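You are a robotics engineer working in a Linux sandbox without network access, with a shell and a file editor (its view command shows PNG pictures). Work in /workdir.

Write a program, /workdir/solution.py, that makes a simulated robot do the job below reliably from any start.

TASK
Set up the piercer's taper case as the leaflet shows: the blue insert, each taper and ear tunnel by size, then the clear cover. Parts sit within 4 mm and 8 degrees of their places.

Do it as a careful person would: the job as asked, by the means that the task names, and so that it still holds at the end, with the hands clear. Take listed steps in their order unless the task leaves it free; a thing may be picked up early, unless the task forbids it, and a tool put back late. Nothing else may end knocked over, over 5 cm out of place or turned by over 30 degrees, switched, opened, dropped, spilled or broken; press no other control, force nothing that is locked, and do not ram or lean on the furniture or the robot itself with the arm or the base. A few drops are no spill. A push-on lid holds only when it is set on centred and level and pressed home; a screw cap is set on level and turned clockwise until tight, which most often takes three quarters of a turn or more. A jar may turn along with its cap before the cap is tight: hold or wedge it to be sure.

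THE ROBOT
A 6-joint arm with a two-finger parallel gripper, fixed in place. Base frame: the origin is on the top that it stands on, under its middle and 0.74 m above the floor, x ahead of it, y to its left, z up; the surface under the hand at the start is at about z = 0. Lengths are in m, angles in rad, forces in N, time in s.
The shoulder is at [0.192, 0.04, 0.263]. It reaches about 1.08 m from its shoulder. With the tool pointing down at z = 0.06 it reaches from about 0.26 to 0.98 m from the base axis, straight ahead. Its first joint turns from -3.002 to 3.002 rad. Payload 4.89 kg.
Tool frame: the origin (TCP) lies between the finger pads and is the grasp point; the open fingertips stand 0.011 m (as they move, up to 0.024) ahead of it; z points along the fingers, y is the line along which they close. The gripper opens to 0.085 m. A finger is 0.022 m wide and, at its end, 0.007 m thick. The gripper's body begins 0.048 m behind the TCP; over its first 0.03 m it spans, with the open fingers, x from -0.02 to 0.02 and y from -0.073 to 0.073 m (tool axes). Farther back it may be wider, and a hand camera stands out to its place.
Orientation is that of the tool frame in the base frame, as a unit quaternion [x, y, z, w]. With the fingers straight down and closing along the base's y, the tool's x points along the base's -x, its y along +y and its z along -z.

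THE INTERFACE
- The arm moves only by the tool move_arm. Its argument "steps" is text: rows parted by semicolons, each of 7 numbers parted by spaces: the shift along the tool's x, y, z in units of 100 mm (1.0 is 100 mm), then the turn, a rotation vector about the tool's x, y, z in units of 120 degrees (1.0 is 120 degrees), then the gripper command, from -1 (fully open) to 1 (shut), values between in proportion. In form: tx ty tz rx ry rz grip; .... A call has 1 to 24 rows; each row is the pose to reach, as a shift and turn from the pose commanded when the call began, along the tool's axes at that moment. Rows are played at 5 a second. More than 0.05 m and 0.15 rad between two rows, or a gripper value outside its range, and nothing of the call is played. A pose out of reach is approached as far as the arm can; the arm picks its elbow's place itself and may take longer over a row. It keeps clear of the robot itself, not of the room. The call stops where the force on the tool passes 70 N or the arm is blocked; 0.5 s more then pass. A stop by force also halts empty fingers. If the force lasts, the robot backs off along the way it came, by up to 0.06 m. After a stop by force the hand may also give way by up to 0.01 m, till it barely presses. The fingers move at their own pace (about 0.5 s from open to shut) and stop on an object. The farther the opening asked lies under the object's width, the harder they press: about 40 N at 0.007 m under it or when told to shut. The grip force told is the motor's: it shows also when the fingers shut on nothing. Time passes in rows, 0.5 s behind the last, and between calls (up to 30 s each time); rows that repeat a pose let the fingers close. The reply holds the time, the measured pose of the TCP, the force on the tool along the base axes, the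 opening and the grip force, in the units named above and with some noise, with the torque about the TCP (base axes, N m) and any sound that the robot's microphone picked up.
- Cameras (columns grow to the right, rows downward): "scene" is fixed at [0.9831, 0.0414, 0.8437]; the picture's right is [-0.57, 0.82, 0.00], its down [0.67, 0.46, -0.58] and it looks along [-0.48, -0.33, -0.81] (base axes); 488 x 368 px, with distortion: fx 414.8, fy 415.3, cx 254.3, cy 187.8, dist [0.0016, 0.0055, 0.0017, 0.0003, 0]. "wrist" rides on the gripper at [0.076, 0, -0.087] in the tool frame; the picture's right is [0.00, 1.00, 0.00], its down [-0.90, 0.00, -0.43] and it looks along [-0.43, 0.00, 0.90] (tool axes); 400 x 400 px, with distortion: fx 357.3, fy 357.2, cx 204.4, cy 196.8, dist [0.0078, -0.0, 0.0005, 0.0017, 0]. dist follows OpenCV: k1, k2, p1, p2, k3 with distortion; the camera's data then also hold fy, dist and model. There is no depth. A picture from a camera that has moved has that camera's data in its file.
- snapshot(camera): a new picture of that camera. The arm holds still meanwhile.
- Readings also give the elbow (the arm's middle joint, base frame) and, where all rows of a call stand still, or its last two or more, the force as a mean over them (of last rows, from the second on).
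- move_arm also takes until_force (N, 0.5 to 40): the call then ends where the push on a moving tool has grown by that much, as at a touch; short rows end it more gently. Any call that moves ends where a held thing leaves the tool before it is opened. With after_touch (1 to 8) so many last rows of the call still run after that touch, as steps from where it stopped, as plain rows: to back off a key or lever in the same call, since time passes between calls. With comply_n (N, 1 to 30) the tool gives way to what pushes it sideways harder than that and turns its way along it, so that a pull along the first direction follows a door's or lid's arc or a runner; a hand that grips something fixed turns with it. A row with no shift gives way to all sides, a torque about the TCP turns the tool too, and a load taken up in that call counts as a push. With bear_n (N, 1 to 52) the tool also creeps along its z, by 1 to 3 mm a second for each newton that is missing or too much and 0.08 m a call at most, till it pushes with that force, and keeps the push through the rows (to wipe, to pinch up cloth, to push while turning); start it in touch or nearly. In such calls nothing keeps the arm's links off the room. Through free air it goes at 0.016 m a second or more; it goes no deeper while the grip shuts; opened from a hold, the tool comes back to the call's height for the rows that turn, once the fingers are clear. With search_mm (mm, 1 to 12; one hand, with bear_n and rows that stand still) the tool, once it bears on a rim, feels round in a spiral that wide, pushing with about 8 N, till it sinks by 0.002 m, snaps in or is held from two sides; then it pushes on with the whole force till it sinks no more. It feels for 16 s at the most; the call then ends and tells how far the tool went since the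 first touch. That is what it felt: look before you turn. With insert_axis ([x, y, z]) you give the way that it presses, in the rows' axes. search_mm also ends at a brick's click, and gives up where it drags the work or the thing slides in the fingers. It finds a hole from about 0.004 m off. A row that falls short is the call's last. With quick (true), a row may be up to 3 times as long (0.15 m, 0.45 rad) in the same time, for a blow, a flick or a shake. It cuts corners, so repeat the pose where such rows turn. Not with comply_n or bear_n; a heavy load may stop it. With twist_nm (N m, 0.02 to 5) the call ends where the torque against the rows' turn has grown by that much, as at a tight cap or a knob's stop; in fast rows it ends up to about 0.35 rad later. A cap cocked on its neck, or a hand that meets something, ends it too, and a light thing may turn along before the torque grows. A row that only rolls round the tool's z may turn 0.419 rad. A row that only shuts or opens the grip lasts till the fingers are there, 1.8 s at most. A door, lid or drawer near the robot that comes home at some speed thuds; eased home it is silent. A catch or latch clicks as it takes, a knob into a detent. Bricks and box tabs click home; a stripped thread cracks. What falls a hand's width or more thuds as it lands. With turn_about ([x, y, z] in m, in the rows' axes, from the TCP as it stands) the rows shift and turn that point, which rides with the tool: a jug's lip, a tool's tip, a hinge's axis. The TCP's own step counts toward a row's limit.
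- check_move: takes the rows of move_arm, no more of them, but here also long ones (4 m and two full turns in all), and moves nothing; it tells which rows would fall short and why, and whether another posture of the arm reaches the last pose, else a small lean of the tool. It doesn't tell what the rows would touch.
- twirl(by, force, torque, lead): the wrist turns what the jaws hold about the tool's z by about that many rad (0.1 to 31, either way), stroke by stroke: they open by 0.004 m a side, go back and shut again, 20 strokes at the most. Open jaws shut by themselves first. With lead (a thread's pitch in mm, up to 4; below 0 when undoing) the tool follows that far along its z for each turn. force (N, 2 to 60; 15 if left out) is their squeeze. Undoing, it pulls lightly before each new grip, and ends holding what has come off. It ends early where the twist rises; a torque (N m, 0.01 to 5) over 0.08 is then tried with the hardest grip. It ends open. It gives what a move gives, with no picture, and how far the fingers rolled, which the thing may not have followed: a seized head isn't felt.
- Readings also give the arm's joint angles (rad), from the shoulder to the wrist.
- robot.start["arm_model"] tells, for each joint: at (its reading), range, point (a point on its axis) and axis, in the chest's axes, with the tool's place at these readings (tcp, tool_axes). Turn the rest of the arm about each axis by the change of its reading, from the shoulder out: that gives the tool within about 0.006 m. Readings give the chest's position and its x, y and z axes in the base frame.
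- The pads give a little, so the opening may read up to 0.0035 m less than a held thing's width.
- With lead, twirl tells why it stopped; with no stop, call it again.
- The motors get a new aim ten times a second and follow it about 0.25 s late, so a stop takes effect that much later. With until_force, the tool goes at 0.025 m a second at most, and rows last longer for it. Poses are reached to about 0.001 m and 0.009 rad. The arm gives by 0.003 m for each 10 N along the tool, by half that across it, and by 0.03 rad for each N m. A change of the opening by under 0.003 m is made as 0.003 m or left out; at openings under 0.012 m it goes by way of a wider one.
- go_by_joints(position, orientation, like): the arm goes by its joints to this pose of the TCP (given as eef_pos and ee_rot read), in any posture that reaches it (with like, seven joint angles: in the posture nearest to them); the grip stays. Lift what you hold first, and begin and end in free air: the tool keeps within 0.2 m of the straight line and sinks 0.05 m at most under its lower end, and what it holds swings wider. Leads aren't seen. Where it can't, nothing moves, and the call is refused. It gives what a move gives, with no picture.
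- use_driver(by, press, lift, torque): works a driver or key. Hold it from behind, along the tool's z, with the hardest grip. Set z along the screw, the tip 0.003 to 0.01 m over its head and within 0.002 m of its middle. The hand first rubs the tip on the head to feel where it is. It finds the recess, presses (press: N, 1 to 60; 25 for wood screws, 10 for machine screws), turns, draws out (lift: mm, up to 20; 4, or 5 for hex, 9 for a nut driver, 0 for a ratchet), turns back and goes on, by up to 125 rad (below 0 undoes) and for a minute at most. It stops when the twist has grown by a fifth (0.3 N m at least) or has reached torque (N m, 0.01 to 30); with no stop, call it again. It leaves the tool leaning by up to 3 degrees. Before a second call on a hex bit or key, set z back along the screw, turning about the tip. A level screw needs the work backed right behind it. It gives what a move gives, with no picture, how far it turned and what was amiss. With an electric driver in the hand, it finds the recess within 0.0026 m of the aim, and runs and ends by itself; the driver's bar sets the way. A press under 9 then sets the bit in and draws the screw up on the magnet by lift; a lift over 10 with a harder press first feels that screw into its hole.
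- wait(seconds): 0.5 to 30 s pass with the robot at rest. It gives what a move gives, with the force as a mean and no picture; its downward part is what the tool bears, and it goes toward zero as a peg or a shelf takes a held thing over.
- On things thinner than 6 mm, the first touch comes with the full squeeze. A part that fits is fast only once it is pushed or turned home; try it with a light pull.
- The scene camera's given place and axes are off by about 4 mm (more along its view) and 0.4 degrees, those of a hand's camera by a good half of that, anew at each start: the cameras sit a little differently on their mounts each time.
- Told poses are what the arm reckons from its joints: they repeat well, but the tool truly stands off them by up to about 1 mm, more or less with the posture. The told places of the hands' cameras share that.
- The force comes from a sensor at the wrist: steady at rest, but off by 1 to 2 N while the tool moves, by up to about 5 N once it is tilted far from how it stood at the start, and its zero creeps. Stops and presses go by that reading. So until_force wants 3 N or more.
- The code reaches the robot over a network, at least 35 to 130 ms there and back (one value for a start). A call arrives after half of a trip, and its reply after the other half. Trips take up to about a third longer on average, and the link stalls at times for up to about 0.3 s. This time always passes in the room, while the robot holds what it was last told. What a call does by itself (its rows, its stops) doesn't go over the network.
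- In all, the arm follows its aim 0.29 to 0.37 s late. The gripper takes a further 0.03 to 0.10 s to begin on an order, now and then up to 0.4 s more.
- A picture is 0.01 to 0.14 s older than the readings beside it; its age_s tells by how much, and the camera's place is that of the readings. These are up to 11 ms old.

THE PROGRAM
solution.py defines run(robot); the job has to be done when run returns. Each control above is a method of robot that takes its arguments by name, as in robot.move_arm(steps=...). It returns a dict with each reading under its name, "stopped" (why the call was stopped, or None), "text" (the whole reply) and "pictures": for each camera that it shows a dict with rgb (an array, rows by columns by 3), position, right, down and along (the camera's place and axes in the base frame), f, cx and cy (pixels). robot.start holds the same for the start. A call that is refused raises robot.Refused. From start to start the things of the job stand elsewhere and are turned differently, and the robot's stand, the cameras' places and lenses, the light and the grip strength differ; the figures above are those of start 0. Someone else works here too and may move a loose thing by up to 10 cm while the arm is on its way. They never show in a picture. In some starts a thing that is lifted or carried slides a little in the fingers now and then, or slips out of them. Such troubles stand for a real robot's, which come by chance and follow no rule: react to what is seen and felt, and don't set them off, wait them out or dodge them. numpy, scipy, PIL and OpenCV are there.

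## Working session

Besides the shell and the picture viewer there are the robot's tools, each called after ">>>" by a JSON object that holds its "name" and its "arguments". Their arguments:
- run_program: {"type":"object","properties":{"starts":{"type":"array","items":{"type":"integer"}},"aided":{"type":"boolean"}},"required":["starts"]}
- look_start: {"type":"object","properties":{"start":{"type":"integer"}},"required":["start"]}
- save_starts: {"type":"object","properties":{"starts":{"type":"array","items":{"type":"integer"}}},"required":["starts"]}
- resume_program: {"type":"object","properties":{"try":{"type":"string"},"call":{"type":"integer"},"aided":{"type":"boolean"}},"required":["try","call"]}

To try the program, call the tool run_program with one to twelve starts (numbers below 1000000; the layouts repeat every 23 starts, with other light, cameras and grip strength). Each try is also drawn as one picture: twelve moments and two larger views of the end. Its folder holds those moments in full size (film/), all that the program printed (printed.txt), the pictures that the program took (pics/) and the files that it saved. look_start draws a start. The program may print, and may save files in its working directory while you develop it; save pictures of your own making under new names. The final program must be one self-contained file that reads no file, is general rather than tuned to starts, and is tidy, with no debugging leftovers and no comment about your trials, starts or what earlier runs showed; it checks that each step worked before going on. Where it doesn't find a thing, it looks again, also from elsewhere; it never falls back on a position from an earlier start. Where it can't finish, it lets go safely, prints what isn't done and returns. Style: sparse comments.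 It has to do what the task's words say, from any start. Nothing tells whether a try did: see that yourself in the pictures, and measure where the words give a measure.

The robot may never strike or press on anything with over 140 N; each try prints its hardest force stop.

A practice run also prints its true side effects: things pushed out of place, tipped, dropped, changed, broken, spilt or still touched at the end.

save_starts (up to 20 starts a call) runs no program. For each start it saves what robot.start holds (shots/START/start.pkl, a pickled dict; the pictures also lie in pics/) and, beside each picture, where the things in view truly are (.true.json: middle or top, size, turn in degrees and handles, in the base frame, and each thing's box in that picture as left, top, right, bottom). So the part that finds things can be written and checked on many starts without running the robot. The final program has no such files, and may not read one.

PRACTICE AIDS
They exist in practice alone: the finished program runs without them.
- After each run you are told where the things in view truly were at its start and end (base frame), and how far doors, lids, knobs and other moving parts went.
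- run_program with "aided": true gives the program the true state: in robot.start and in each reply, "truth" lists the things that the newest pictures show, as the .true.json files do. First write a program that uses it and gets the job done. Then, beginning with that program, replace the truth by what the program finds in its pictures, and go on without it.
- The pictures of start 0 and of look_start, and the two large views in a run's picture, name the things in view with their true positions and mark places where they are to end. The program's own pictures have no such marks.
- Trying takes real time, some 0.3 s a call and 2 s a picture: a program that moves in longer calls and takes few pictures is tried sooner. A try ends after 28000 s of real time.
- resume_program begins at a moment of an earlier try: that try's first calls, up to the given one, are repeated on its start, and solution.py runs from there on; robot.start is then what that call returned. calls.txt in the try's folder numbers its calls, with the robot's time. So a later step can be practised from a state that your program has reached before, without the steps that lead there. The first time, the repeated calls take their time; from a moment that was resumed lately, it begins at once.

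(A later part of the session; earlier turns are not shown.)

```bash
cd /workdir && ls && wc -l src/*.py && cat build.sh
```

```text
base0.py
body.py
build.sh
cache
cal0.npy
caseavg.npy
dev.py
drops.py
ds.py
ed.py
geo0.py
geo1.py
geo2.py
holds.pkl
m.png
m1.png
m2.png
mkresume.py
mont.py
mont2.py
o1.txt
o2.txt
pics
pk.py
pts.pkl
rect.py
rep.py
runs
shots
show.py
slides.py
solution.py
src
src_v0
src_v1
src_v2
src_v3
src_v4
src_v5
src_v6
src_v7
start0
t1.py
t10.py
t11.py
t12.py
t13.py
t14.py
t15.py
t16.py
t17.py
t18.py
t19.py
t19b.py
t2.py
t20.py
t21.py
t22.py
t23.py
t24.py
t25.py
t26.py
t27.py
t3.py
t30.py
t31.py
t32.py
t33.pkl
t33.py
t34.py
t35.py
t36.py
t37.py
t38.py
t39.py
t4.py
t40.py
t41.py
t42.py
t43.py
t44.py
t5.py
t6.py
t7.py
t8.py
t9.py
tab.py
v
   81 src/a_head.py
  163 src/b_arm.py
  124 src/c_view.py
  278 src/d_shape.py
    6 src/dev_log.py
  119 src/e_fit.py
   99 src/f_find.py
  186 src/g_plan.py
  541 src/h_job.py
   46 src/x_collect.py
   54 src/x_phys.py
   96 src/z_dev.py
 1793 total
#!/bin/sh
cd /workdir
if [ "$1" = final ]; then cat src/[a-h]_*.py > solution.py; else cat src/[a-h]_*.py src/z_dev.py > solution.py; fi
python3 -c "import ast;ast.parse(open('solution.py').read())" && wc -l solution.py
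```

```bash
cd /workdir && cat src/a_head.py src/b_*.py src/c_*.py
```

```text
"""Sets up the taper case: the insert, six tapers, six ear tunnels, then the cover."""
import copy
from collections import namedtuple
from itertools import islice

import cv2
import numpy as np
from scipy.spatial import KDTree
from scipy.spatial.transform import Rotation

MM = 1e-3
UP = np.array([0.0, 0.0, 1.0])


class Trouble(Exception):
    """A step did not work."""


class Lost(Trouble):
    """A thing is nowhere to be seen."""


def rot(vector):
    return cv2.Rodrigues(np.asarray(vector, float))[0]


def rotvec(matrix):
    return Rotation.from_matrix(matrix).as_rotvec()


def spin(yaw):
    return rot([0.0, 0.0, yaw])


def unit(v):
    return v / (np.linalg.norm(v, axis=-1, keepdims=True) + 1e-12)


def wrap(angle):
    return (angle + np.pi) % (2 * np.pi) - np.pi


def heading(v):
    return np.arctan2(v[1], v[0])


def grid(*axes):
    return np.stack(np.meshgrid(*axes, indexing="ij"), -1).reshape(-1, len(axes))


class Frame(namedtuple("Frame", "p R")):
    def __call__(self, points):
        return np.asarray(points) @ self.R.T + self.p

    def __matmul__(self, other):
        return Frame(self(other.p), self.R @ other.R)

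    def inv(self):
        return Frame(-self.R.T @ self.p, self.R.T)

    def moved(self, shift, turn=(0.0, 0.0, 0.0)):
        return Frame(self.p + shift, rot(turn) @ self.R)


class Pose(namedtuple("Pose", "p yaw lean")):
    """A tool pose with level jaws. The fingers point away from the camera's side along yaw,
    lean tips them that way, and yaw is not wrapped: it tells how far the wrist is wound."""

    @property
    def frame(self):
        return Frame(self.p, spin(self.yaw) @ rot([0.0, np.pi - self.lean, 0.0]))

    def shifted(self, shift):
        return self._replace(p=self.p + shift)

    def raised(self, z):
        return self._replace(p=np.r_[self.p[:2], max(z, self.p[2])])

    def toward(self, other, share):
        return Pose(*(a + share * (b - a) for a, b in zip(self, other)))


# ---------------------------------------------------------------- the arm

FULL_OPENING = 0.085
GIVE = 0.37 * MM  # how far the tool falls short of its aim for each newton


def fingertip(opening):
    """How far the fingertips stand ahead of the TCP."""
    return np.sqrt(0.0572 ** 2 - (opening / 2 - 0.0058) ** 2) - 0.0332


def hand_boxes(opening):
    """The hand as boxes (low corner, high corner) in the tool frame; the pads come first."""
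    y, tip = opening / 2 / MM, fingertip(opening) / MM
    knuckle = 59 + 14 * opening / FULL_OPENING
    finger = [(11, y, y + 7.5, tip - 38, tip), (8, y + 7, y + 15, tip - 38, tip - 13),
              (13, y + 3, y + 22, tip - 46, tip - 36), (20, y + 1, y + 31, tip - 60, tip - 44),
              (20, min(y, 12), (y + 31 + knuckle) / 2, -52, tip - 56), (20, 0, knuckle, -95, -48)]
    boxes = [((-x, min(s * a, s * b), top), (x, max(s * a, s * b), end))
             for x, a, b, top, end in finger for s in (1, -1)]
    boxes += [((-40, -42, -190), (40, 42, -78)), ((40, -24, -135), (105, 24, -76))]
    return np.array(boxes) * MM


def between(path, stride, turn):
    poses = []
    for a, b in zip(path, path[1:]):
        n = max(np.linalg.norm(b.p - a.p) / stride, np.hypot(b.yaw - a.yaw, b.lean - a.lean) / turn)
        n = max(1, int(np.ceil(n)))
        poses += [a.toward(b, k / n) for k in range(1, n + 1)]
    return poses


class Kinematics:
    # The first three joints keep the arm off the robot's body within these ranges.
    CLEAR_RANGES = ((-1.8, 1.8), (-0.55, 1.9), (0.3, 2.73))

    def __init__(self, start):
        model = start["arm_model"]
        self.joints = [i for i, axis in enumerate(model["axis"]) if np.any(axis)]
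        chest = Frame(np.array(start["chest position"]), np.array(start["chest axes"]).T)
        self.at = np.array(model["at"])[self.joints]
        self.axes = unit(np.array(model["axis"])[self.joints] @ chest.R.T)
        self.points = chest(np.array(model["point"])[self.joints])
        self.tool = chest @ Frame(np.array(model["tcp"]), np.array(model["tool_axes"]).T)
        self.limits = np.array(model["range"])[self.joints] + [0.04, -0.04]
        self.limits[:3] = self.CLEAR_RANGES
        self.seed = self.at + 0.0
        self.seed[1:5] = [0.5, 1.9, 2.4, np.pi / 2]

    def forward(self, q):
        R, t = np.tile(np.eye(3), (len(q), 1, 1)), np.zeros((len(q), 3))
        points, axes = [], []
        for axis, point, angle in zip(self.axes, self.points, (q - self.at).T):
            points.append(R @ point + t)
            axes.append(R @ axis)
            R = R @ Rotation.from_rotvec(np.outer(angle, axis)).as_matrix()
            t = points[-1] - R @ point
        return R @ self.tool.p + t, R @ self.tool.R, np.stack(points, 1), np.stack(axes, 1)

    def solve(self, poses):
        """For each pose: whether it is in reach, and where the joints are there."""
        p = np.array([pose.p for pose in poses])
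        R = np.array([pose.frame.R for pose in poses])
        wrist = p - 0.24 * R[:, :, 2]
        q = np.tile(self.seed, (len(p), 1))
        q[:, 0] = heading(wrist.T) - np.arcsin(0.13 / np.maximum(np.hypot(*wrist.T[:2]), 0.15))
        q[:, 5] = q[:, 0] - [pose.yaw for pose in poses]
        for _ in range(14):
            tcp, axes_now, points, axes = self.forward(q)
            error = np.c_[p - tcp, 0.3 * rotvec(R @ axes_now.transpose(0, 2, 1))]
            J = np.concatenate([np.cross(axes, tcp[:, None] - points), 0.3 * axes], 2)
            step = np.linalg.solve(J @ J.transpose(0, 2, 1) + 1e-4 * np.eye(6), J @ error[..., None])[..., 0]
            q += step / np.maximum(1.0, np.abs(step).max(1, keepdims=True) / 0.5)
        ok = (np.linalg.norm(error, axis=1) < MM) & (np.abs(np.sin(q[:, 4])) > 0.3)
        return ok & np.all((q > self.limits[:, 0]) & (q < self.limits[:, 1]), 1), points


class Arm:
    def __init__(self, robot):
        self.robot = robot
        self.kinematics = Kinematics(robot.start)
        self.opening, self.hold, self.slipped = robot.start["width"], 0.0, False
        self.read(robot.start)

    def read(self, reading):
        self.reading, self.width = reading, reading["width"]
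        self.tool = Frame(np.array(reading["eef_pos"]), Rotation.from_quat(reading["ee_rot"]).as_matrix())

    @property
    def pose(self):
        p, R = self.tool
        joints = self.reading["joint angles"]
        wound = joints[0] - joints[-1]
        yaw = wound + wrap(heading(R[:, 1]) - np.pi / 2 - wound)
        return Pose(p, yaw, np.arctan2(R[:, 2] @ spin(yaw)[:, 0], -R[2, 2]))

    def play(self, frames, **options):
        """Plays up to 24 rows; gives why they were not all reached, or None."""
        grip = np.clip(1 - 2 * self.opening / FULL_OPENING, -1, 1)
        rows = [self.tool.inv() @ frame for frame in frames]
        rows = [np.r_[row.p * 10, rotvec(row.R) / np.radians(120), grip] for row in rows]
        try:
            self.read(self.robot.move_arm(steps=";".join(" ".join(f"{v:.6f}" for v in row) for row in rows), **options))
        except self.robot.Refused as refusal:
            raise Trouble(f"a move was refused ({refusal})") from refusal
        if self.width < self.hold - 1.2 * MM or "left the tool" in (self.reading["stopped"] or ""):
            self.hold, self.slipped = self.width, True
            raise Trouble("the load slipped")
        return self.reading["stopped"] or ("out of reach" if "out of reach" in self.reading["text"] else None)

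    def glide(self, frame, **options):
        """A short move to any frame."""
        shift, turn = frame.p - self.tool.p, rotvec(frame.R @ self.tool.R.T)
        return self.play([self.tool.moved(share * shift, share * turn) for share in (0.25, 0.5, 0.75, 1, 1)], **options)

    def level_jaws(self):
        if abs(self.tool.R[2, 1]) > 0.04:
            self.glide(self.pose.frame.moved(3 * MM * UP))

    def move(self, *path):
        """Follows a path; with a load at half the pace and in short calls, each of which checks the hold."""
        self.level_jaws()
        stride, count = (0.022, 6) if self.hold else (0.044, 23)
        rows = [pose.frame for pose in between([self.pose, *path], stride, 0.135)]
        for i in range(0, len(rows), count):
            batch = rows[i:i + count]
            why = self.play(batch + batch[-1:])
            if why:
                raise Trouble(f"the move ended early ({why.split(';')[0]})")

    def feel(self, pose, force, stride=0.002):
        """Goes toward a pose till it touches something; gives how far short of it that was."""
        self.level_jaws()
        stride = max(stride, np.linalg.norm(pose.p - self.tool.p) / 22)
        rows = [row.frame for row in between([self.pose, pose], stride, 0.135)]
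        self.play(rows + rows[-1:], until_force=force)
        return np.linalg.norm(pose.p - self.tool.p)

    def approach(self, pose, slack=2.5 * MM):
        if self.feel(pose, 6, 0.004) > slack:
            raise Trouble("something is in the way")

    def press(self, pose, force):
        """Pushes down toward a pose and eases off again; gives how far above it the push ended."""
        aim = pose.p[2] - force * GIVE
        push = [self.tool.moved(z * UP) for z in np.linspace(0, aim - self.tool.p[2], 20)]
        stopped = self.play(push + 3 * push[-1:])
        height = self.tool.p[2]
        if not stopped:
            self.glide(self.tool.moved((height - aim) * UP))
        return height - pose.p[2]

    def set_opening(self, opening):
        self.opening, self.hold, self.slipped = opening, 0.0, False
        self.play([self.tool] * 3)

    def grip(self):
        self.set_opening(0.0)
        self.hold = self.width


# ---------------------------------------------------------------- pictures

Tint = namedtuple("Tint", "hue strength pure")
CELL = 0.002
CHART_CORNER, CHART_SIZE = np.array([-0.1, -0.7]), (650, 520)
CHART_PLACES = CHART_CORNER + CELL * np.dstack(np.meshgrid(*map(np.arange, CHART_SIZE)))


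def blur(image, sigma):
    return cv2.GaussianBlur(image, (0, 0), sigma)


def corners(low, high):
    return grid(*zip(low, high))


class Optics:
    """The hand camera's true seat and its colour cast."""

    def __init__(self, picture, tool):
        self.mount = Frame(camera_axes(picture).T @ (picture["position"] - tool.p), np.eye(3))
        self.casts = []

    @property
    def cast(self):
        return np.median(self.casts[:12], 0)


def camera_axes(picture):
    return Rotation.from_matrix(np.stack([picture[k] for k in ("right", "down", "along")], 1)).as_matrix()


class View:
    def __init__(self, picture, tool, width, optics):
        self.rgb, self.tool, self.optics = picture["rgb"], tool, optics
        self.seat = Frame(tool.p, camera_axes(picture))
        self.f = picture["f"]
        self.scale = np.array([self.f, picture.get("fy", self.f)])
        self.centre = np.array([picture["cx"], picture["cy"]])
        self.dist = picture.get("dist", np.zeros(5))
        self.clear = np.pad(np.ones(np.subtract(self.rgb.shape[:2], 6), np.uint8), 3)
        self.hide([tool(corners(*box)) for box in hand_boxes(width)[:-2]], 22 if width > 0.08 else 1)
        colours = self.rgb[self.clear > 0][::7] + np.float32(1)
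        self.level = np.median(colours)
        optics.casts.append(np.median(colours / colours.mean(1, keepdims=True), 0))
        self.layers = {}

    @property
    def camera(self):
        return self.seat @ self.optics.mount

    def project(self, points):
        local = self.camera.inv()(points)
        x, y = np.moveaxis(local[..., :2] / np.maximum(local[..., 2:], 0.01), -1, 0).clip(-2, 2)
        k1, k2, p1, p2, _ = self.dist
        r2 = x * x + y * y
        k = 1 + k1 * r2 + k2 * r2 * r2 + 2 * (p1 * y + p2 * x)
        return np.stack([x * k + p2 * r2, y * k + p1 * r2], -1) * self.scale + self.centre

    def hide(self, hulls, margin):
        for hull in hulls:
            outline = cv2.convexHull(np.round(self.project(hull)).astype(np.int32))
            cv2.fillConvexPoly(self.clear, outline, 0)
            cv2.polylines(self.clear, [outline], True, 0, 2 * margin)

    def without(self, hulls):
        view = copy.copy(self)
        view.clear = self.clear.copy()
        view.hide(hulls, 3)
        return view

    def shows(self, pixels):
        u, v = np.moveaxis(np.round(pixels).astype(int), -1, 0)
        return self.clear[v.clip(0, len(self.clear) - 1), u.clip(0, self.clear.shape[1] - 1)] > 0

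    def layer(self, tint):
        """Per pixel: how much of the tint it has, then the logarithms of red, green and blue."""
        if tint not in self.layers:
            image = blur(self.rgb / (self.optics.cast * self.level).astype(np.float32), 0.6)
            r, g, b = cv2.split(image)
            chroma = (r - (g + b) / 2 + 0.866j * (g - b)) * np.exp(-1j * np.radians(tint.hue))
            if tint.pure:
                amount = np.maximum(chroma.real - 1.5 * np.abs(chroma.imag), 0)
            else:
                amount = blur(chroma.real * g / (g * g + 0.2), 0.7)
            self.layers = {tint: np.dstack([amount / tint.strength, np.log(image + 0.08)]).astype(np.float32)}
        return self.layers[tint]

    def darkness(self, size):
        """How much darker each pixel is than the ground round it."""
        brightness = self.layer(WARM)[..., 1:].max(2)
        return cv2.morphologyEx(brightness, cv2.MORPH_BLACKHAT, np.ones((size, size), np.uint8))


def chart(views, paint, heights):
    """Lays paint(view) on level planes; gives the mean over the views, at the height where it is least."""
    images = [np.dstack([paint(view) * view.clear, view.clear]).astype(np.float32) for view in views]
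    means = []
    for z in heights:
        total = 0
        for view, image in zip(views, images):
            world = view.camera.inv()
            lens = np.r_[np.c_[np.diag(view.scale), view.centre], [[0, 0, 1]]]
            plane = np.c_[world.R[:, :2] * CELL, world(np.r_[CHART_CORNER, z])]
            total = total + cv2.warpPerspective(image, lens @ plane, CHART_SIZE,
                                                flags=cv2.INTER_LINEAR | cv2.WARP_INVERSE_MAP)
        means.append(total[..., 0] / (total[..., 1] + 0.05))
    return np.min(means, 0)


def peaks(score, count, apart):
    """The best cells of a chart."""
    score = score.copy()
    for _ in range(count):
        cell = cv2.minMaxLoc(score)[3]
        yield cell[::-1]
        cv2.circle(score, cell, int(apart / CELL), -1e3, -1)


WARM = Tint(45, 0.05, False)
TEAL = Tint(165, 0.03, False)
COLOURS = [Tint(hue, 0.4, True) for hue in (274, 213, 144, 43, 337)] + [WARM]
```

```bash
cd /workdir && cat src/d_*shape.py src/e_*.py src/f_*.py
```

```text
# ---------------------------------------------------------------- the things

# Edges: the thing's tint ends, anything changes, it is darker inside, a dark line, a bright line.
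TINT, STEP, SHADE, LINE, GLEAM = range(5)
COLUMNS = np.array([-88, -56, -22, 13, 49, 86]) * MM
FLOOR, PEG_ROW, INSERT_ROW = np.array([4, -24, 22]) * MM


class Edges(namedtuple("Edges", "points tangents outward kinds")):
    def where(self, keep):
        return Edges(*(part[keep] for part in self))


def join(parts):
    return Edges(*map(np.concatenate, zip(*parts)))


def spokes(count):
    angles = (np.arange(count) + 0.5) * 2 * np.pi / count
    return np.c_[np.cos(angles), np.sin(angles), 0 * angles]


def circle(centre, radius, kind, rise=0.0, count=24):
    out = spokes(count)
    return Edges(centre + radius * out, np.cross(UP, out), out + rise * UP, np.full(count, kind))


def segment(a, b, outward, kind, pitch):
    count = max(2, int(np.linalg.norm(b - a) / pitch))
    points = a + np.outer((np.arange(count) + 0.5) / count, b - a)
    return Edges(points, np.tile(b - a, (count, 1)), np.tile(outward, (count, 1)), np.full(count, kind))


def rectangle(centre, half, kind, pitch):
    ends = centre + np.array([[1, 1, 0], [-1, 1, 0], [-1, -1, 0], [1, -1, 0]]) * np.r_[half[:2], 0]
    return join([segment(a, b, np.cross(b - a, UP), kind, pitch) for a, b in zip(ends, np.roll(ends, -1, 0))])


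def box_outline(low, high, eye, kind, pitch):
    """The edges of a box that part the faces turned to the eye from the others."""
    faces = [(axis, side, np.eye(3)[axis] * (2 * side - 1)) for axis in range(3) for side in (0, 1)]
    seen = [(eye - (low, high)[side]) @ normal > 0 for _, side, normal in faces]
    parts = []
    for (i, s, first), front in zip(faces, seen):
        for (j, t, second), also in zip(faces, seen):
            if front and not also and i != j:
                ends = np.array([low, high])
                ends[:, i], ends[:, j] = ends[s, i], ends[t, j]
                parts.append(segment(*ends, first + second, kind, pitch))
    return join(parts)


def box_skin(low, high, pitch):
    points = grid(*(np.linspace(a, b, int((b - a) / pitch) + 2) for a, b in zip(low, high)))
    return points[np.any((points == low) | (points == high), 1)]


class Shape:
    """Its origin is the middle of its underside. A part is gripped over its width at the height middle,
    with the fingertips at the height tips, and goes into its seat by depth, under the force push.
    A fit of the quality plain is believed anywhere, one of faint where the thing is expected, one of dim in its seat.
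    It rights itself from a tilt of steady, and is carried no lower than carry."""
    round = steel = False
    plain, faint, dim = 0.3, 0.22, 0.3
    steady, carry, viewing_height = 0.1, 0.055, 0.28


class Block(Shape):
    turns = np.radians(np.arange(0, 180, 3))

    def __init__(self, size, tint, shade):
        self.size, self.tint, self.shade = np.array(size) * MM, tint, shade
        self.high = self.size * [0.5, 0.5, 1]
        self.low = self.high - self.size
        self.hull = corners(self.low, self.high)
        self.skin = box_skin(self.low, self.high, 5 * MM)

    def edges(self, eye):
        return box_outline(self.low, self.high, eye, TINT, 6 * MM)

    def chart(self, views):
        return chart(views, self.paint, (0, self.size[2]))

    def paint(self, view):
        return (view.layer(self.tint)[..., 0] - self.shade).clip(-0.4, 0.4)

    def pattern(self, points):
        """What the chart should and should not show round the origin."""
        outside = np.max(np.abs(points) - self.high[:2], -1)
        return outside < 0, (outside > 0) & (outside < 12 * MM)


class Insert(Block):
    turns = np.radians(np.arange(0, 360, 3))
    width, middle, tips, depth, play = np.array([38, 11, 7, 5, 0]) * MM
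    plain, faint, dim, push = 0.6, 0.4, 0.4, 20

    def __init__(self):
        super().__init__((214, 38, 15), COLOURS[1], 0.7)

    def edges(self, eye):
        holes = [circle([x, 0, self.size[2]], (5.3 + i) * MM, SHADE) for i, x in enumerate(COLUMNS)]
        return join([box_outline(self.low, self.high, eye, TINT, 4 * MM), *holes])


class Case(Block):
    turns = Insert.turns

    def __init__(self):
        super().__init__((242, 116, 14), WARM, 0)
        ribs = rectangle([0, INSERT_ROW, 7.5 * MM], np.array([109.5, 21.5]) * MM, GLEAM, 5 * MM)
        ribs = ribs.where(np.any(np.abs(ribs.points[:, :2] - [0, INSERT_ROW]) < [0.098, 0.013], 1))
        rim = rectangle(12 * MM * UP, np.array([119.7, 56.6]) * MM, GLEAM, 7 * MM)
        parts, floor = [ribs, rim], self.skin[self.skin[:, 2] == 0] + FLOOR * UP
        skin = [floor, ribs.points + 1.5 * MM * (unit(ribs.outward) + UP)]
        skin += [rim.points + side * unit(rim.outward) for side in (-1.5 * MM, 1.5 * MM)]
        for i, x in enumerate(COLUMNS):
            label = np.array([x, -44 * MM, FLOOR + 0.3 * MM])
            peg = circle([x, PEG_ROW, self.size[2]], (2 + i) * MM, STEP, count=8 + 3 * i)
            letters = rectangle(label + np.array([5.1, -0.45, 0]) * MM, np.array([6.4, 1.9]) * MM, SHADE, 1.2 * MM)
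            digits = rectangle(label + np.array([-7.6, 0.05, 0]) * MM, np.array([3.5, 2.55]) * MM, SHADE, 1.5 * MM)
            parts += [peg, letters, digits]
            skin += [peg.points + out * MM * peg.outward for out in (0.5, -1.5, -3.5)]
        self.marks, self.skin = join(parts), np.concatenate(skin)

    def edges(self, eye):
        return self.marks

    def chart(self, views):
        return chart(views, lambda view: view.darkness(7).clip(0, 0.3), [7 * MM])

    def pattern(self, points):
        gap = KDTree(self.marks.points[:, :2]).query(points)[0]
        return gap < 4 * MM, (gap > 6 * MM) & (gap < 20 * MM)


class LinedCase(Case):
    """The case with the insert in it."""
    plain, faint, seat = 0.45, 0.3, np.array([0, INSERT_ROW, FLOOR])

    def __init__(self):
        super().__init__()
        self.insert = Insert()
        self.tint = self.insert.tint

    def edges(self, eye):
        lining = self.insert.edges(eye - self.seat)
        aside = np.any(np.abs(self.marks.points - self.seat)[:, :2] > self.insert.high[:2] + 8 * MM, 1)
        return join([self.marks.where(aside), lining._replace(points=lining.points + self.seat)])

    def chart(self, views):
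        return self.insert.chart(views)

    def pattern(self, points):
        return self.insert.pattern(points - self.seat[:2])


class Rack(Block):
    cups, brim = grid([-55.5, 0, 55.5], [-29, 29], [0]) * MM, 18 * MM

    def __init__(self):
        super().__init__((172, 116, 6), WARM, 0.6)

    def add_cups(self, feet):
        """A cup is as wide as the taper with its foot in it needs; an empty one counts as the widest."""
        for cup in self.cups:
            number = min([5, *np.flatnonzero(np.linalg.norm(feet - cup, axis=1) < 0.015)])
            rim = cup + (9.3 + number) * MM * spokes(24)
            self.skin = np.r_[self.skin, rim + (self.brim - 6 * MM) * UP, rim + self.brim * UP]


class Cover(Block):
    width, middle, tips, depth, play = np.array([16, 108, 101, 10, 2]) * MM
    plain, faint, push = 0.42, 0.36, 10

    def __init__(self):
        super().__init__((233, 107, 90), TEAL, 0.6)
        handle = np.array([[-26, -8, 90], [26, 8, 116]]) * MM
        self.hull = np.r_[self.hull, corners(*handle)]
        self.skin = np.r_[self.skin, box_skin(*handle, 5 * MM)]

    def edges(self, eye):
        handle = rectangle(116 * MM * UP, np.array([23.5, 5.5]) * MM, STEP, 1.2 * MM)
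        return join([super().edges(eye), handle])


class Leaflet(Block):
    """It stands like a tent, with the printed side toward its -y."""
    turns = Insert.turns

    def __init__(self):
        super().__init__((420, 193, 265), WARM, 0.6)
        skin = box_skin(self.low - [0.03, 0, 0], self.high + [0.03, 0, 0], 12 * MM)
        self.hull, self.skin = (np.c_[x, y * (1 - z / self.size[2]), z] for x, y, z in (self.hull.T, skin.T))

    def edges(self, eye):
        feet, ridge = self.hull[[0, 4]], self.hull[[1, 5]]
        sides = [segment(a, b, a * [1, 0, 0], TINT, 8 * MM) for a, b in zip(feet, ridge)]
        return join([segment(*feet, feet.mean(0), TINT, 8 * MM), *sides])

    def chart(self, views):
        return chart(views, self.paint, [0])

    def pattern(self, points):
        front = points[..., 1] < self.low[1] + 0.03
        return [part & front for part in super().pattern(points)]


class Round(Shape):
    """A turned shape, given by heights and radii in mm."""
    round, bore, faint, viewing_height = True, 0.0, 0.12, 0.22

    def __init__(self, number, heights, radii):
        self.number, self.tint = number, COLOURS[number]
        self.steel = self.tint is WARM
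        self.heights, self.radii = np.array(heights) * MM, np.array(radii) * MM
        self.length = self.heights[-1]
        levels = np.linspace(0, self.length, int(self.length / 0.004) + 1)
        self.hull = self.skin = np.concatenate([self.radius(z) * spokes(12) + z * UP for z in levels])

    def radius(self, z):
        return np.interp(z, self.heights, self.radii)

    def contour(self, eye, levels, kind):
        """The lines along which the side turns away from the eye."""
        r = self.radius(levels)
        slope = (self.radius(levels + 1e-4) - r) / 1e-4
        cosine = (r + slope * (eye[2] - levels)) / (np.hypot(*eye[:2]) + 1e-9)
        sides = []
        for angle in heading(eye) + np.outer([1, -1], np.arccos(cosine.clip(-1, 1))):
            out = np.c_[np.cos(angle), np.sin(angle), 0 * angle]
            side = Edges(r[:, None] * out + np.outer(levels, UP), slope[:, None] * out + UP, out, np.full(len(r), kind))
            sides.append(side.where(np.abs(cosine) < 0.95))
        return join(sides)

    def visible(self, edges, eye):
        """Leaves out what the shape hides itself, and outline that lies in front of it."""
        probes = edges.points + 0.4 * MM * unit(edges.outward) * np.where(edges.kinds == SHADE, -1, 1)[:, None]
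        steps = np.linspace(-1, 1, 60) ** 3 * 1.2 * self.length
        x, y, z = (probes[:, None] + steps[:, None] * unit(eye - probes)[:, None]).T
        r = np.hypot(x, y)
        solid = (z > 0) & (z < self.length) & (r < self.radius(z)) & (r > self.bore)
        return edges.where(~solid[steps > 0].any(0) & ~(solid.any(0) & (edges.kinds == TINT)))


class Taper(Round):
    middle, tips, depth = np.array([24, 17.5, 15]) * MM
    plain, steady, carry = 0.36, 0.16, 0.08

    def __init__(self, number):
        super().__init__(number, (0, 32, 69.3 + 2.8 * number), (5 + number, 5 + number, 2.1))
        self.width, self.dim = (11.7 + 2 * number) * MM, 0.2 if self.steel else 0.06

    def edges(self, eye):
        side = STEP if self.steel else TINT
        levels = np.r_[13, 16, 24, 32.5:self.length / MM:5] * MM
        ringed = self.steel or np.linalg.norm(eye) < 0.35  # from afar the rings blur, and colour tells more
        rings = [circle(z * MM * UP, self.width / 2 - 0.4 * MM, LINE) for z in (20.5, 28.5) if ringed]
        tip = circle(self.length * UP, self.radii[-1], side, 1, 8)
        return self.visible(join([self.contour(eye, levels, side), tip, *rings]), eye)


class Tunnel(Round):
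    middle, tips, depth = np.array([8, 1.5, 10]) * MM
    plain, steady = 0.48, 0.46

    def __init__(self, number):
        super().__init__(number, (0, 4, 12, 16), np.array([6.85, 5, 5, 6.85]) + number)
        self.width, self.bore = 2 * self.radii[0], (4.05 + number) * MM

    def edges(self, eye):
        side = STEP if self.steel else TINT
        parts = [self.contour(eye, np.array([2, 5, 7, 9, 11, 14]) * MM, side)]
        for z, rise in ((0, -1), (self.length, 1)):
            parts += [circle(z * UP, self.width / 2, side, rise), circle(z * UP, self.bore, SHADE, -rise)]
        return self.visible(join(parts), eye)


# ---------------------------------------------------------------- fitting a shape to pictures

Fit = namedtuple("Fit", "frame quality")


class Trace:
    """A shape's edges as one view should show them."""

    def __init__(self, shape, frame, view):
        camera = view.camera
        edges = shape.edges(frame.inv()(camera.p))
        self.view, self.image, self.kinds = view, view.layer(shape.tint), edges.kinds
        self.points = frame(edges.points)
        normals = unit(np.cross(edges.tangents @ frame.R.T, self.points - camera.p))
        self.normals = normals * np.sign(np.sum(normals * (edges.outward @ frame.R.T), 1, keepdims=True))
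        flat = self.normals @ camera.R[:, :2]
        self.across = unit(flat)
        self.pixel = (self.points - camera.p) @ camera.R[:, 2] * np.linalg.norm(flat, axis=1) / view.f
        self.pixels = view.project(self.points)
        self.shown = view.shows(self.pixels)

    def respond(self, pixels):
        """How plainly each edge shows at these pixels; 1 is plain."""
        span = np.where(self.kinds >= LINE, np.maximum(1.8, 1.5 * MM / (np.abs(self.pixel) + 1e-6)), 1.2)
        inner, middle, outer = (cv2.remap(self.image, (pixels + (k * span)[:, None] * self.across).astype(np.float32),
                                          None, cv2.INTER_LINEAR) for k in (-1, 0, 1))
        inside, on, outside = (np.maximum(np.maximum(s[..., 1], s[..., 2]), s[..., 3]) for s in (inner, middle, outer))
        change = inner - outer
        return np.choose(self.kinds, [change[..., 0] / 0.6, np.linalg.norm(change[..., 1:], axis=-1) / 0.35,
                                      (outside - inside) / 0.2, (np.minimum(inside, outside) - on) / 0.15,
                                      (on - np.maximum(inside, outside)) / 0.15])

    def offsets(self, reach):
        """How far outward each edge really lies, and how sure that is."""
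        steps = np.arange(-reach - 1, reach + 1.1, 0.33)[:, None]
        response = self.respond(self.pixels + steps[..., None] * self.across)
        best = np.argmax(np.tanh(response / 2) * np.exp(-0.3 * (steps / reach) ** 2), 0)
        top = response[best, np.arange(len(best))]
        share = np.maximum(response - 0.7 * top, 0) * (np.abs(steps - steps[best, 0]) < 1.5)
        offset = (share * steps).sum(0) / (share.sum(0) + 1e-9)
        return offset, np.tanh(np.maximum(top, 0)) ** 2 * self.shown * (np.abs(offset) < reach)


def traces(shape, frame, views):
    return [trace for trace in (Trace(shape, frame, view) for view in views) if len(trace.points)]


def facing(views, shape, frame):
    return [view for view in views if view.shows(view.project(frame(shape.skin[::7]))).mean() > 0.15]


def slide(shape, frame, views, reach=0.0, step=1.5 * MM):
    """The best of all level shifts of a frame within reach."""
    steps = np.arange(-int(reach / step), int(reach / step) + 1) * step
    shifts = grid(steps, steps, [0.0])
    total, count = np.zeros(len(shifts)), 20.0
    for trace in traces(shape, frame, views):
        pixels = trace.view.project(trace.points + shifts[:, None])
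        shown = trace.view.shows(pixels)
        total, count = total + (np.tanh(trace.respond(pixels)) * shown).sum(1), count + shown.sum(1)
    best = np.argmax(total / count)
    return Fit(frame.moved(shifts[best]), (total / count)[best])


def refine(shape, seed, views, spread, axes=np.eye(3), reaches=(4, 3, 2, 1.5, 1.5), mount_spread=None):
    """Pulls a frame onto the edges in the views. Spread is how far it is free to shift (mm) and to
    turn (degrees) about the axes; with mount_spread the camera's seat is corrected along with it."""
    freedom = np.r_[spread, np.zeros(6) if mount_spread is None else mount_spread]
    freedom = freedom * np.tile(np.repeat([MM, np.radians(1)], 3), 2)
    pivot = seed(shape.hull.mean(0))
    frame, change = seed, np.zeros(12)
    for reach in reaches:
        rows, misses, weights = [], [], []
        for trace in traces(shape, frame, views):
            offset, sure = trace.offsets(reach)
            n, points, camera = trace.normals, trace.points, trace.view.camera
            rows.append(np.c_[n @ axes, np.cross(points - pivot, n) @ axes, -n @ camera.R,
                              -np.cross(points - camera.p, n) @ camera.R] * freedom / trace.pixel[:, None])
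            misses.append(offset)
            weights.append(sure)
        if not rows:
            break
        J, miss, sure = map(np.concatenate, (rows, misses, weights))
        step, weight = np.zeros(12), sure
        for _ in range(4):
            step = np.linalg.solve(J.T * weight @ J + np.eye(12), J.T * weight @ miss - change)
            weight = sure / (1 + ((miss - J @ step) / (0.3 * reach)) ** 2)
        change += step
        shift, turn, _, _ = (change * freedom).reshape(4, 3)
        turn = rot(axes @ turn)
        frame = Frame(pivot + axes @ shift + turn @ (seed.p - pivot), turn @ seed.R)
        if mount_spread is not None:
            _, _, shift, turn = (step * freedom).reshape(4, 3)
            views[0].optics.mount = views[0].optics.mount @ Frame(shift, rot(turn))
    return slide(shape, frame, views)


def best_of(fits):
    return max(fits, key=lambda fit: fit.quality, default=Fit(None, -1.0))


def calibrate(shape, frame, views):
    """A thing's fit and the camera's seat, from views with the wrist rolled differently."""
    optics, seen, turns = views[0].optics, [], np.radians([0, -0.8, 0.8, -1.6, 1.6])
    told = optics.mount
    for view in views:
        tries = [frame.moved(z * MM * UP, turn * UP) for z in range(-9, 10, 3) for turn in turns]
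        rough = best_of(slide(shape, start, [view], 14 * MM, 1.2 * MM) for start in tries)
        seen.append(refine(shape, rough.frame, [view], (2, 2, 3, 0, 0, 1)).frame)
        frame, turns = Frame(frame.p, seen[-1].R), [0.0]
    rows = np.concatenate([np.c_[np.eye(3)[:, :2], -view.seat.R] for view in views])
    both = np.linalg.lstsq(rows, np.concatenate([own.p - frame.p for own in seen]), rcond=None)[0]
    optics.mount = told.moved(both[2:])
    fit = refine(shape, frame.moved(np.r_[both[:2], 0]), views, (3, 3, 0, 0, 0, 1),
                 reaches=(3, 3, 2, 2, 1.5, 1.5), mount_spread=[2] * 3 + [0.2] * 3)
    mount, optics.mount = optics.mount, told
    return fit, mount


# ---------------------------------------------------------------- finding things

LEVEL = np.array([1, 1, 0, 0, 0, 1])
FREE = np.array([3, 3, 2, 8, 8, 8])


def standing(place, z, yaw=0.0):
    return Frame(np.r_[place[:2], z], spin(yaw))


def tilt(frame):
    return np.arccos(np.clip(frame.R[2, 2], -1, 1))


def block_seeds(shape, views, count):
    """Where the shape's pattern matches the chart best."""
    image = shape.chart(views)
    half = int((np.hypot(*shape.high[:2]) + 0.02) / CELL)
    steps = np.arange(-half, half + 1) * CELL
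    wanted, unwanted = shape.pattern(np.dstack(np.meshgrid(steps, steps)))
    pattern = blur((wanted / wanted.sum() - unwanted / unwanted.sum()).astype(np.float32), 0.8)
    best, yaws = np.full_like(image, -9), np.zeros_like(image)
    for yaw in shape.turns:
        turned = cv2.warpAffine(pattern, cv2.getRotationMatrix2D((half, half), -np.degrees(yaw), 1), pattern.shape)
        score = cv2.filter2D(image, -1, turned, borderType=cv2.BORDER_CONSTANT)
        yaws[score > best] = yaw
        best = np.maximum(best, score)
    return [standing(CHART_PLACES[cell], 0, yaws[cell]) for cell in peaks(best, count, 0.03)]


def settle_block(shape, seed, views, reach, turns=(0,)):
    views = facing(views, shape, seed)
    rough = best_of(slide(shape, seed.moved(0, np.radians(turn) * UP), views, reach) for turn in turns)
    return refine(shape, rough.frame, views, 3 * LEVEL)


def rough_fits(shape, views):
    """Fits for a camera whose seat is not yet known, so that each view has to be taken by itself."""
    for seed in block_seeds(shape, views, 5):
        fullest = sorted(views, key=lambda view: -view.shows(view.project(seed(shape.skin))).mean())[:3]
        for flip in (0, np.pi):
            fits = [settle_block(shape, seed.moved(0, flip * UP), [view], 13 * MM, (-1.5, 0, 1.5)) for view in fullest]
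            yield Fit(best_of(fits).frame, np.mean([fit.quality for fit in fits]))


def round_seeds(shape, views, lying, area):
    """Spots of the shape's colour; for steel, dark spots or a standing taper's dark rings."""
    height = shape.width / 2 if lying else shape.middle + 3 * MM
    radius, ringed = shape.width / 2 / CELL, isinstance(shape, Taper)
    if shape.steel:
        image = chart(views, lambda view: view.darkness(7 if ringed else 21).clip(0, 0.6), [height])
    else:
        image = chart(views, lambda view: view.layer(shape.tint)[..., 0].clip(0, 1), [height])
    if shape.steel and ringed and not lying:
        r = np.hypot(*np.mgrid[-15:16, -15:16])
        ring, beyond = np.exp(-(r - radius) ** 2), (r > 1.5 * radius) & (r < 15)
        score = cv2.filter2D(image, -1, ring / ring.sum() - beyond / beyond.sum())
    else:
        score = blur(image, 0.7 * radius) - (1 + shape.steel) * blur(image, 2 * radius)
    return [CHART_PLACES[cell] for cell in peaks(score * area, 8, 0.02) if score[cell] > 0.005]


def resting(shape, place, floor, lean=0.0, yaw=0.0):
    """The shape with its middle over a place, leaning that much toward yaw, and touching the floor."""
    R = spin(yaw) @ rot([0, lean, 0])
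    return Frame(np.r_[place[:2] - shape.middle * R[:2, 2], floor - (shape.hull @ R[2]).min()], R)


def clutter(shape, frame, views):
    """Steel has no colour to tell it by, so a fit counts less where the shape would fit beside it too."""
    def beside(distance):
        return [slide(shape, frame.moved(distance * aside), views).quality for aside in spokes(16)]

    return np.mean(beside(4 * MM)) if isinstance(shape, Taper) else max(0, max(beside(8 * MM)) - 0.25)


def settle_round(shape, place, views, floors, reach, lying):
    if isinstance(shape, Taper):
        leans = [(np.pi / 2, yaw) for yaw in np.arange(32) * np.pi / 16] if lying else [(0, 0)]
    elif lying:
        leans = [(np.pi / 2, yaw) for yaw in np.arange(8) * np.pi / 8]
    else:
        leans = [(0, 0)] + [(0.4, yaw) for yaw in np.arange(6) * np.pi / 3]
    seeds = [resting(shape, place, floor, *lean) for floor in floors for lean in leans]
    views = facing(views, shape, seeds[0])
    rough = sorted((slide(shape, seed, views, reach, max(1.5 * MM, reach / 9)) for seed in seeds),
                   key=lambda fit: -fit.quality)
    fit = best_of(refine(shape, fit.frame, views, FREE, reaches=(3, 2, 2, 1.5, 1.5))
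                  for fit in rough[:3] if fit.quality > 0.1)
    if fit.frame is None:
        return fit
    if tilt(fit.frame) < 0.6:
        floor = min(floors, key=lambda z: abs(z - fit.frame.p[2]))
        plumb = refine(shape, standing(fit.frame(shape.middle * UP), floor), views, 2 * LEVEL)
        propped = len(floors) > 1 and tilt(fit.frame) > 0.14
        fit = plumb if plumb.quality > fit.quality - (0.03 if propped else 0.12) else fit
    return Fit(fit.frame, fit.quality - clutter(shape, fit.frame, views)) if shape.steel else fit
```

```bash
cd /workdir && cat src/g_*.py
```

```text
# ---------------------------------------------------------------- planning

COMPASS = np.arange(24) * np.pi / 12
BOTH_WAYS = np.array([0, np.pi])
STAND = np.array([[-0.1, -0.22, 0], [0.137, 0.22, 0.05]])
TRUNK = np.array([[-0.03, -0.09, 0], [0.15, 0.09, 0.35]])
ROBOT_SKIN = np.r_[box_skin(*STAND, 0.01), box_skin(*TRUNK, 0.02)]
HAND_CAMERA = np.array([0.076, 0, -0.087])
PAD = 11 * MM
PADS = np.concatenate([corners(*box) for box in hand_boxes(0.02)[:2]])


def slack_yaw(p):
    """The yaw at which the wrist is not wound."""
    return heading(p) - np.arcsin(0.13 / max(np.hypot(*p[:2]), 0.15))


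def winding(pose):
    return wrap(pose.yaw - slack_yaw(pose.p))


def unwound(pose):
    return pose._replace(yaw=slack_yaw(pose.p) + winding(pose))


def putting(point, place, yaw, lean):
    """The pose that puts a point of the tool frame at a place."""
    return Pose(place - Pose(np.zeros(3), yaw, lean).frame(point), yaw, lean)


class Room:
    """What the arm has to keep clear of, with the hand opened so far and perhaps a load in it."""

    def __init__(self, kinematics, skins, ceiling, opening, load=None, held=None):
        self.kinematics, self.ceiling = kinematics, ceiling
        self.low_levels = [load.carry, 0.105] if load else []
        self.tree = KDTree(np.concatenate([ROBOT_SKIN, *skins]))
        boxes = hand_boxes(opening)
        self.solids = [(Frame(np.zeros(3), np.eye(3)), boxes)]
        self.corners = np.concatenate([corners(*box) for box in boxes])
        self.behind_pads = self.corners[16:]
        if load:
            self.solids.append((held, np.array([[load.hull.min(0), load.hull.max(0)]])))
            self.corners = np.r_[self.corners, held(load.hull)]

    def height(self, pose):
        return pose.frame(self.corners)[:, 2].min()

    def lifted(self, pose, level=None):
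        return pose.raised(pose.p[2] - self.height(pose) + (level or self.ceiling))

    def hand_gap(self, pose):
        frame = pose.frame
        near = self.tree.data[self.tree.query_ball_point(frame([0, 0, -0.03]), 0.21)]
        near = near[near[:, 2] > self.height(pose) - MM]
        gap = frame(self.behind_pads)[:, 2].min()
        for place, boxes in self.solids:
            local = (frame @ place).inv()(near)
            outside = np.maximum(boxes[:, :1] - local, local - boxes[:, 1:])
            gap = (np.linalg.norm(outside.clip(0), axis=2) + outside.max(2).clip(None, 0)).min(initial=gap)
        return gap

    def arm_gaps(self, poses):
        """For each pose the room left round the forearm and wrist, or -1 where it is out of reach."""
        ok, joints = self.kinematics.solve(poses)
        links = [joints[:, i] + share * (joints[:, i + 1] - joints[:, i])
                 for i, share in ((2, 0.5), (2, 0.75), (2, 1), (3, 1), (4, 0.5))]
        return np.where(ok, np.minimum(self.tree.query(links)[0], np.array(links)[..., 2]).min(0) - 0.06, -1)

    def choose(self, options, least, ample):
        """The best of (cost, pose) that can be come down to from above, or None; a gap under ample costs more."""
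        options = sorted(((cost, unwound(pose)) for cost, pose in options), key=lambda option: option[0])
        best, lowest = None, np.inf
        for i in range(0, len(options), 100):
            costs, poses = zip(*options[i:i + 100])
            if costs[0] >= lowest:
                break
            tops = [self.lifted(pose) for pose in poses]
            gaps = self.arm_gaps([*poses, *tops]).reshape(2, -1).min(0)
            for cost, pose, top, gap in zip(costs, poses, tops, gaps):
                for step in [pose, *between([pose, top], 0.012, 1)]:
                    gap = min(gap, self.hand_gap(step)) if gap >= least and cost < lowest else -1
                    total = cost + 3 * max(0, 1 - gap / ample)
                    if gap < least or total >= lowest:
                        break
                else:
                    best, lowest = pose, total
        return best

    def route(self, start, goal):
        """A free way from above one pose to above another, or None. A load is kept low where there is room."""
        low = [(0.015, level) for level in self.low_levels]
        for least, level in [*low, *grid([0.015, 0.003], self.ceiling + np.array([0, 0.06, 0.18]))]:
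            a, b = self.lifted(start, level), self.lifted(goal, level)
            middle = (a.p + b.p) / 2
            hub = np.r_[0.62 * unit(middle[:2] + [0.05, 0.1]), middle[2]]
            vias = [[], [b._replace(p=a.p)], [a._replace(p=b.p)], [a._replace(p=hub), b._replace(p=hub)]]
            for via in vias[:3 if level < self.ceiling else 4]:
                poses = between([a, *via, b], 0.012, 0.15)
                if all(self.height(pose) > 0.025 and self.hand_gap(pose) > least for pose in poses):
                    if self.arm_gaps(poses).min() > least:
                        return [a, *via, b]
        return None


def viewpoints(target, height, slant, yaw):
    """Poses from which the hand camera sees a target at that height, slant and yaw, or nearly so."""
    for turn, lean, higher in grid(wrap(COMPASS), [0, -0.17, 0.17, 0.35], [0, 0.05, 0.1]):
        eye = target + (height + higher) * (UP - np.tan(slant + lean) * spin(yaw + turn)[:, 0])
        yield abs(turn) + 4 * abs(lean) + 15 * higher, putting(HAND_CAMERA, eye, yaw + turn, lean)


def upright_lean(shape, held):
    """The tool's lean at which what it holds stands upright."""
    lean = np.arctan2(-held.R[0, 2], -held.R[2, 2])
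    return (lean + 2.1) % np.pi - 2.1 if isinstance(shape, Tunnel) else lean


def grips(shape, frame, shallow):
    """The ways to take a thing, the better first: the width between the jaws, and poses with their costs."""
    if not shape.round:
        yield shape.width, grasps(shape, frame, heading(frame.R[:, 0]) + BOTH_WAYS, [shape.middle], -2 * MM)
    elif tilt(frame) < 0.15:
        yield shape.width, grasps(shape, frame, COMPASS, [shape.middle], -4 * MM)
    else:
        yaws = heading(frame.R[:, 2]) + BOTH_WAYS
        stations = np.arange(8 * MM, shape.length - 0.015, 4 * MM) if isinstance(shape, Taper) else [shape.middle]
        overlap = -0.27 * shape.width if shallow else -2 * MM
        yield shape.width, grasps(shape, frame, yaws, stations, 2 * MM if tilt(frame) > 1 and not shallow else overlap)
        if isinstance(shape, Tunnel):
            width = shape.length if tilt(frame) > 1 else shape.width
            yield width, grasps(shape, frame, yaws + np.pi / 2, stations, overlap)


def grasps(shape, frame, yaws, stations, overlap):
    """Poses that grip a thing at stations along its axis, with the pads reaching past the axis by overlap."""
    floor = frame(shape.hull)[:, 2].min()
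    below = shape.middle - shape.tips + (0.01 if tilt(frame) > 1 else 0)
    for station, yaw, lean, higher in grid(stations, yaws, np.radians(np.r_[-35:36:5]), np.r_[0:11:2] * MM):
        point = frame(station * UP)
        height = max(floor + 1.5 * MM, point[2] - below) + higher + PAD * (abs(np.sin(lean)) + np.cos(lean))
        if (height - point[2]) * np.cos(lean) < PAD - overlap:
            pose = putting([0, 0, fingertip(shape.width) - PAD], np.r_[point[:2], height], yaw, lean)
            upright = upright_lean(shape, pose.frame.inv() @ frame)
            awkward = 2 * abs(lean) + abs(upright) + 6 * max(0, -1.05 - upright, upright - 0.6)
            yield awkward + 400 * higher + 100 * abs(station - shape.middle), pose


def gripped(shape, held):
    """A thing's frame in the tool frame once the jaws have centred and squared it."""
    middle = held(shape.middle * UP) * [1, 0, 1]
    if abs(held.R[1, 2]) > 0.7:
        return Frame(middle - shape.middle * held.R[:, 2], held.R)
    z = unit(held.R[:, 2] * [1, 0, 1])
    y = np.array([0, 1.0 if shape.round else np.sign(held.R[1, 1]), 0])
    held = Frame(middle - shape.middle * z, np.c_[np.cross(y, z), y, z])
    if abs(np.arctan2(-z[0], -z[2]) - upright_lean(shape, held)) > 1:
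        return held @ Frame(shape.length * UP, rot([0, np.pi, 0]))
    return held


def setting(shape, held, goal, yaw):
    """The pose near a yaw that brings a held thing to its goal."""
    lean = upright_lean(shape, held)
    if not shape.round:
        turn = heading(goal.R[:, 0]) - heading((Pose(0, yaw, lean).frame.R @ held.R)[:, 0])
        yaw += wrap(2 * turn) / 2 if isinstance(shape, Cover) else wrap(turn)
    return putting(held.p, goal.p, yaw, lean)


def set_downs(shape, held, spots):
    """Poses that put a held thing on the bare top: upright if that can be done, else lying."""
    middle = held(shape.middle * UP)
    load = np.r_[held(shape.hull), PADS] - middle
    leans = upright_lean(shape, held) + np.pi / 24 * np.r_[-24:25]
    for lean in leans[(leans > -1.4) & (leans < 0.8)]:
        hand = Pose(np.zeros(3), 0, lean).frame
        slant = tilt(hand @ held)
        cost = 6 * slant if slant < shape.steady else 8 + 6 * abs(slant - np.pi / 2) + abs(lean)
        height = -hand(load)[:, 2].min()
        for far, spot in spots:
            for yaw in COMPASS[::2]:
                pose = putting(middle, np.r_[spot, height], yaw, lean)
                yield cost + far + 0.1 * abs(winding(pose)), pose
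```

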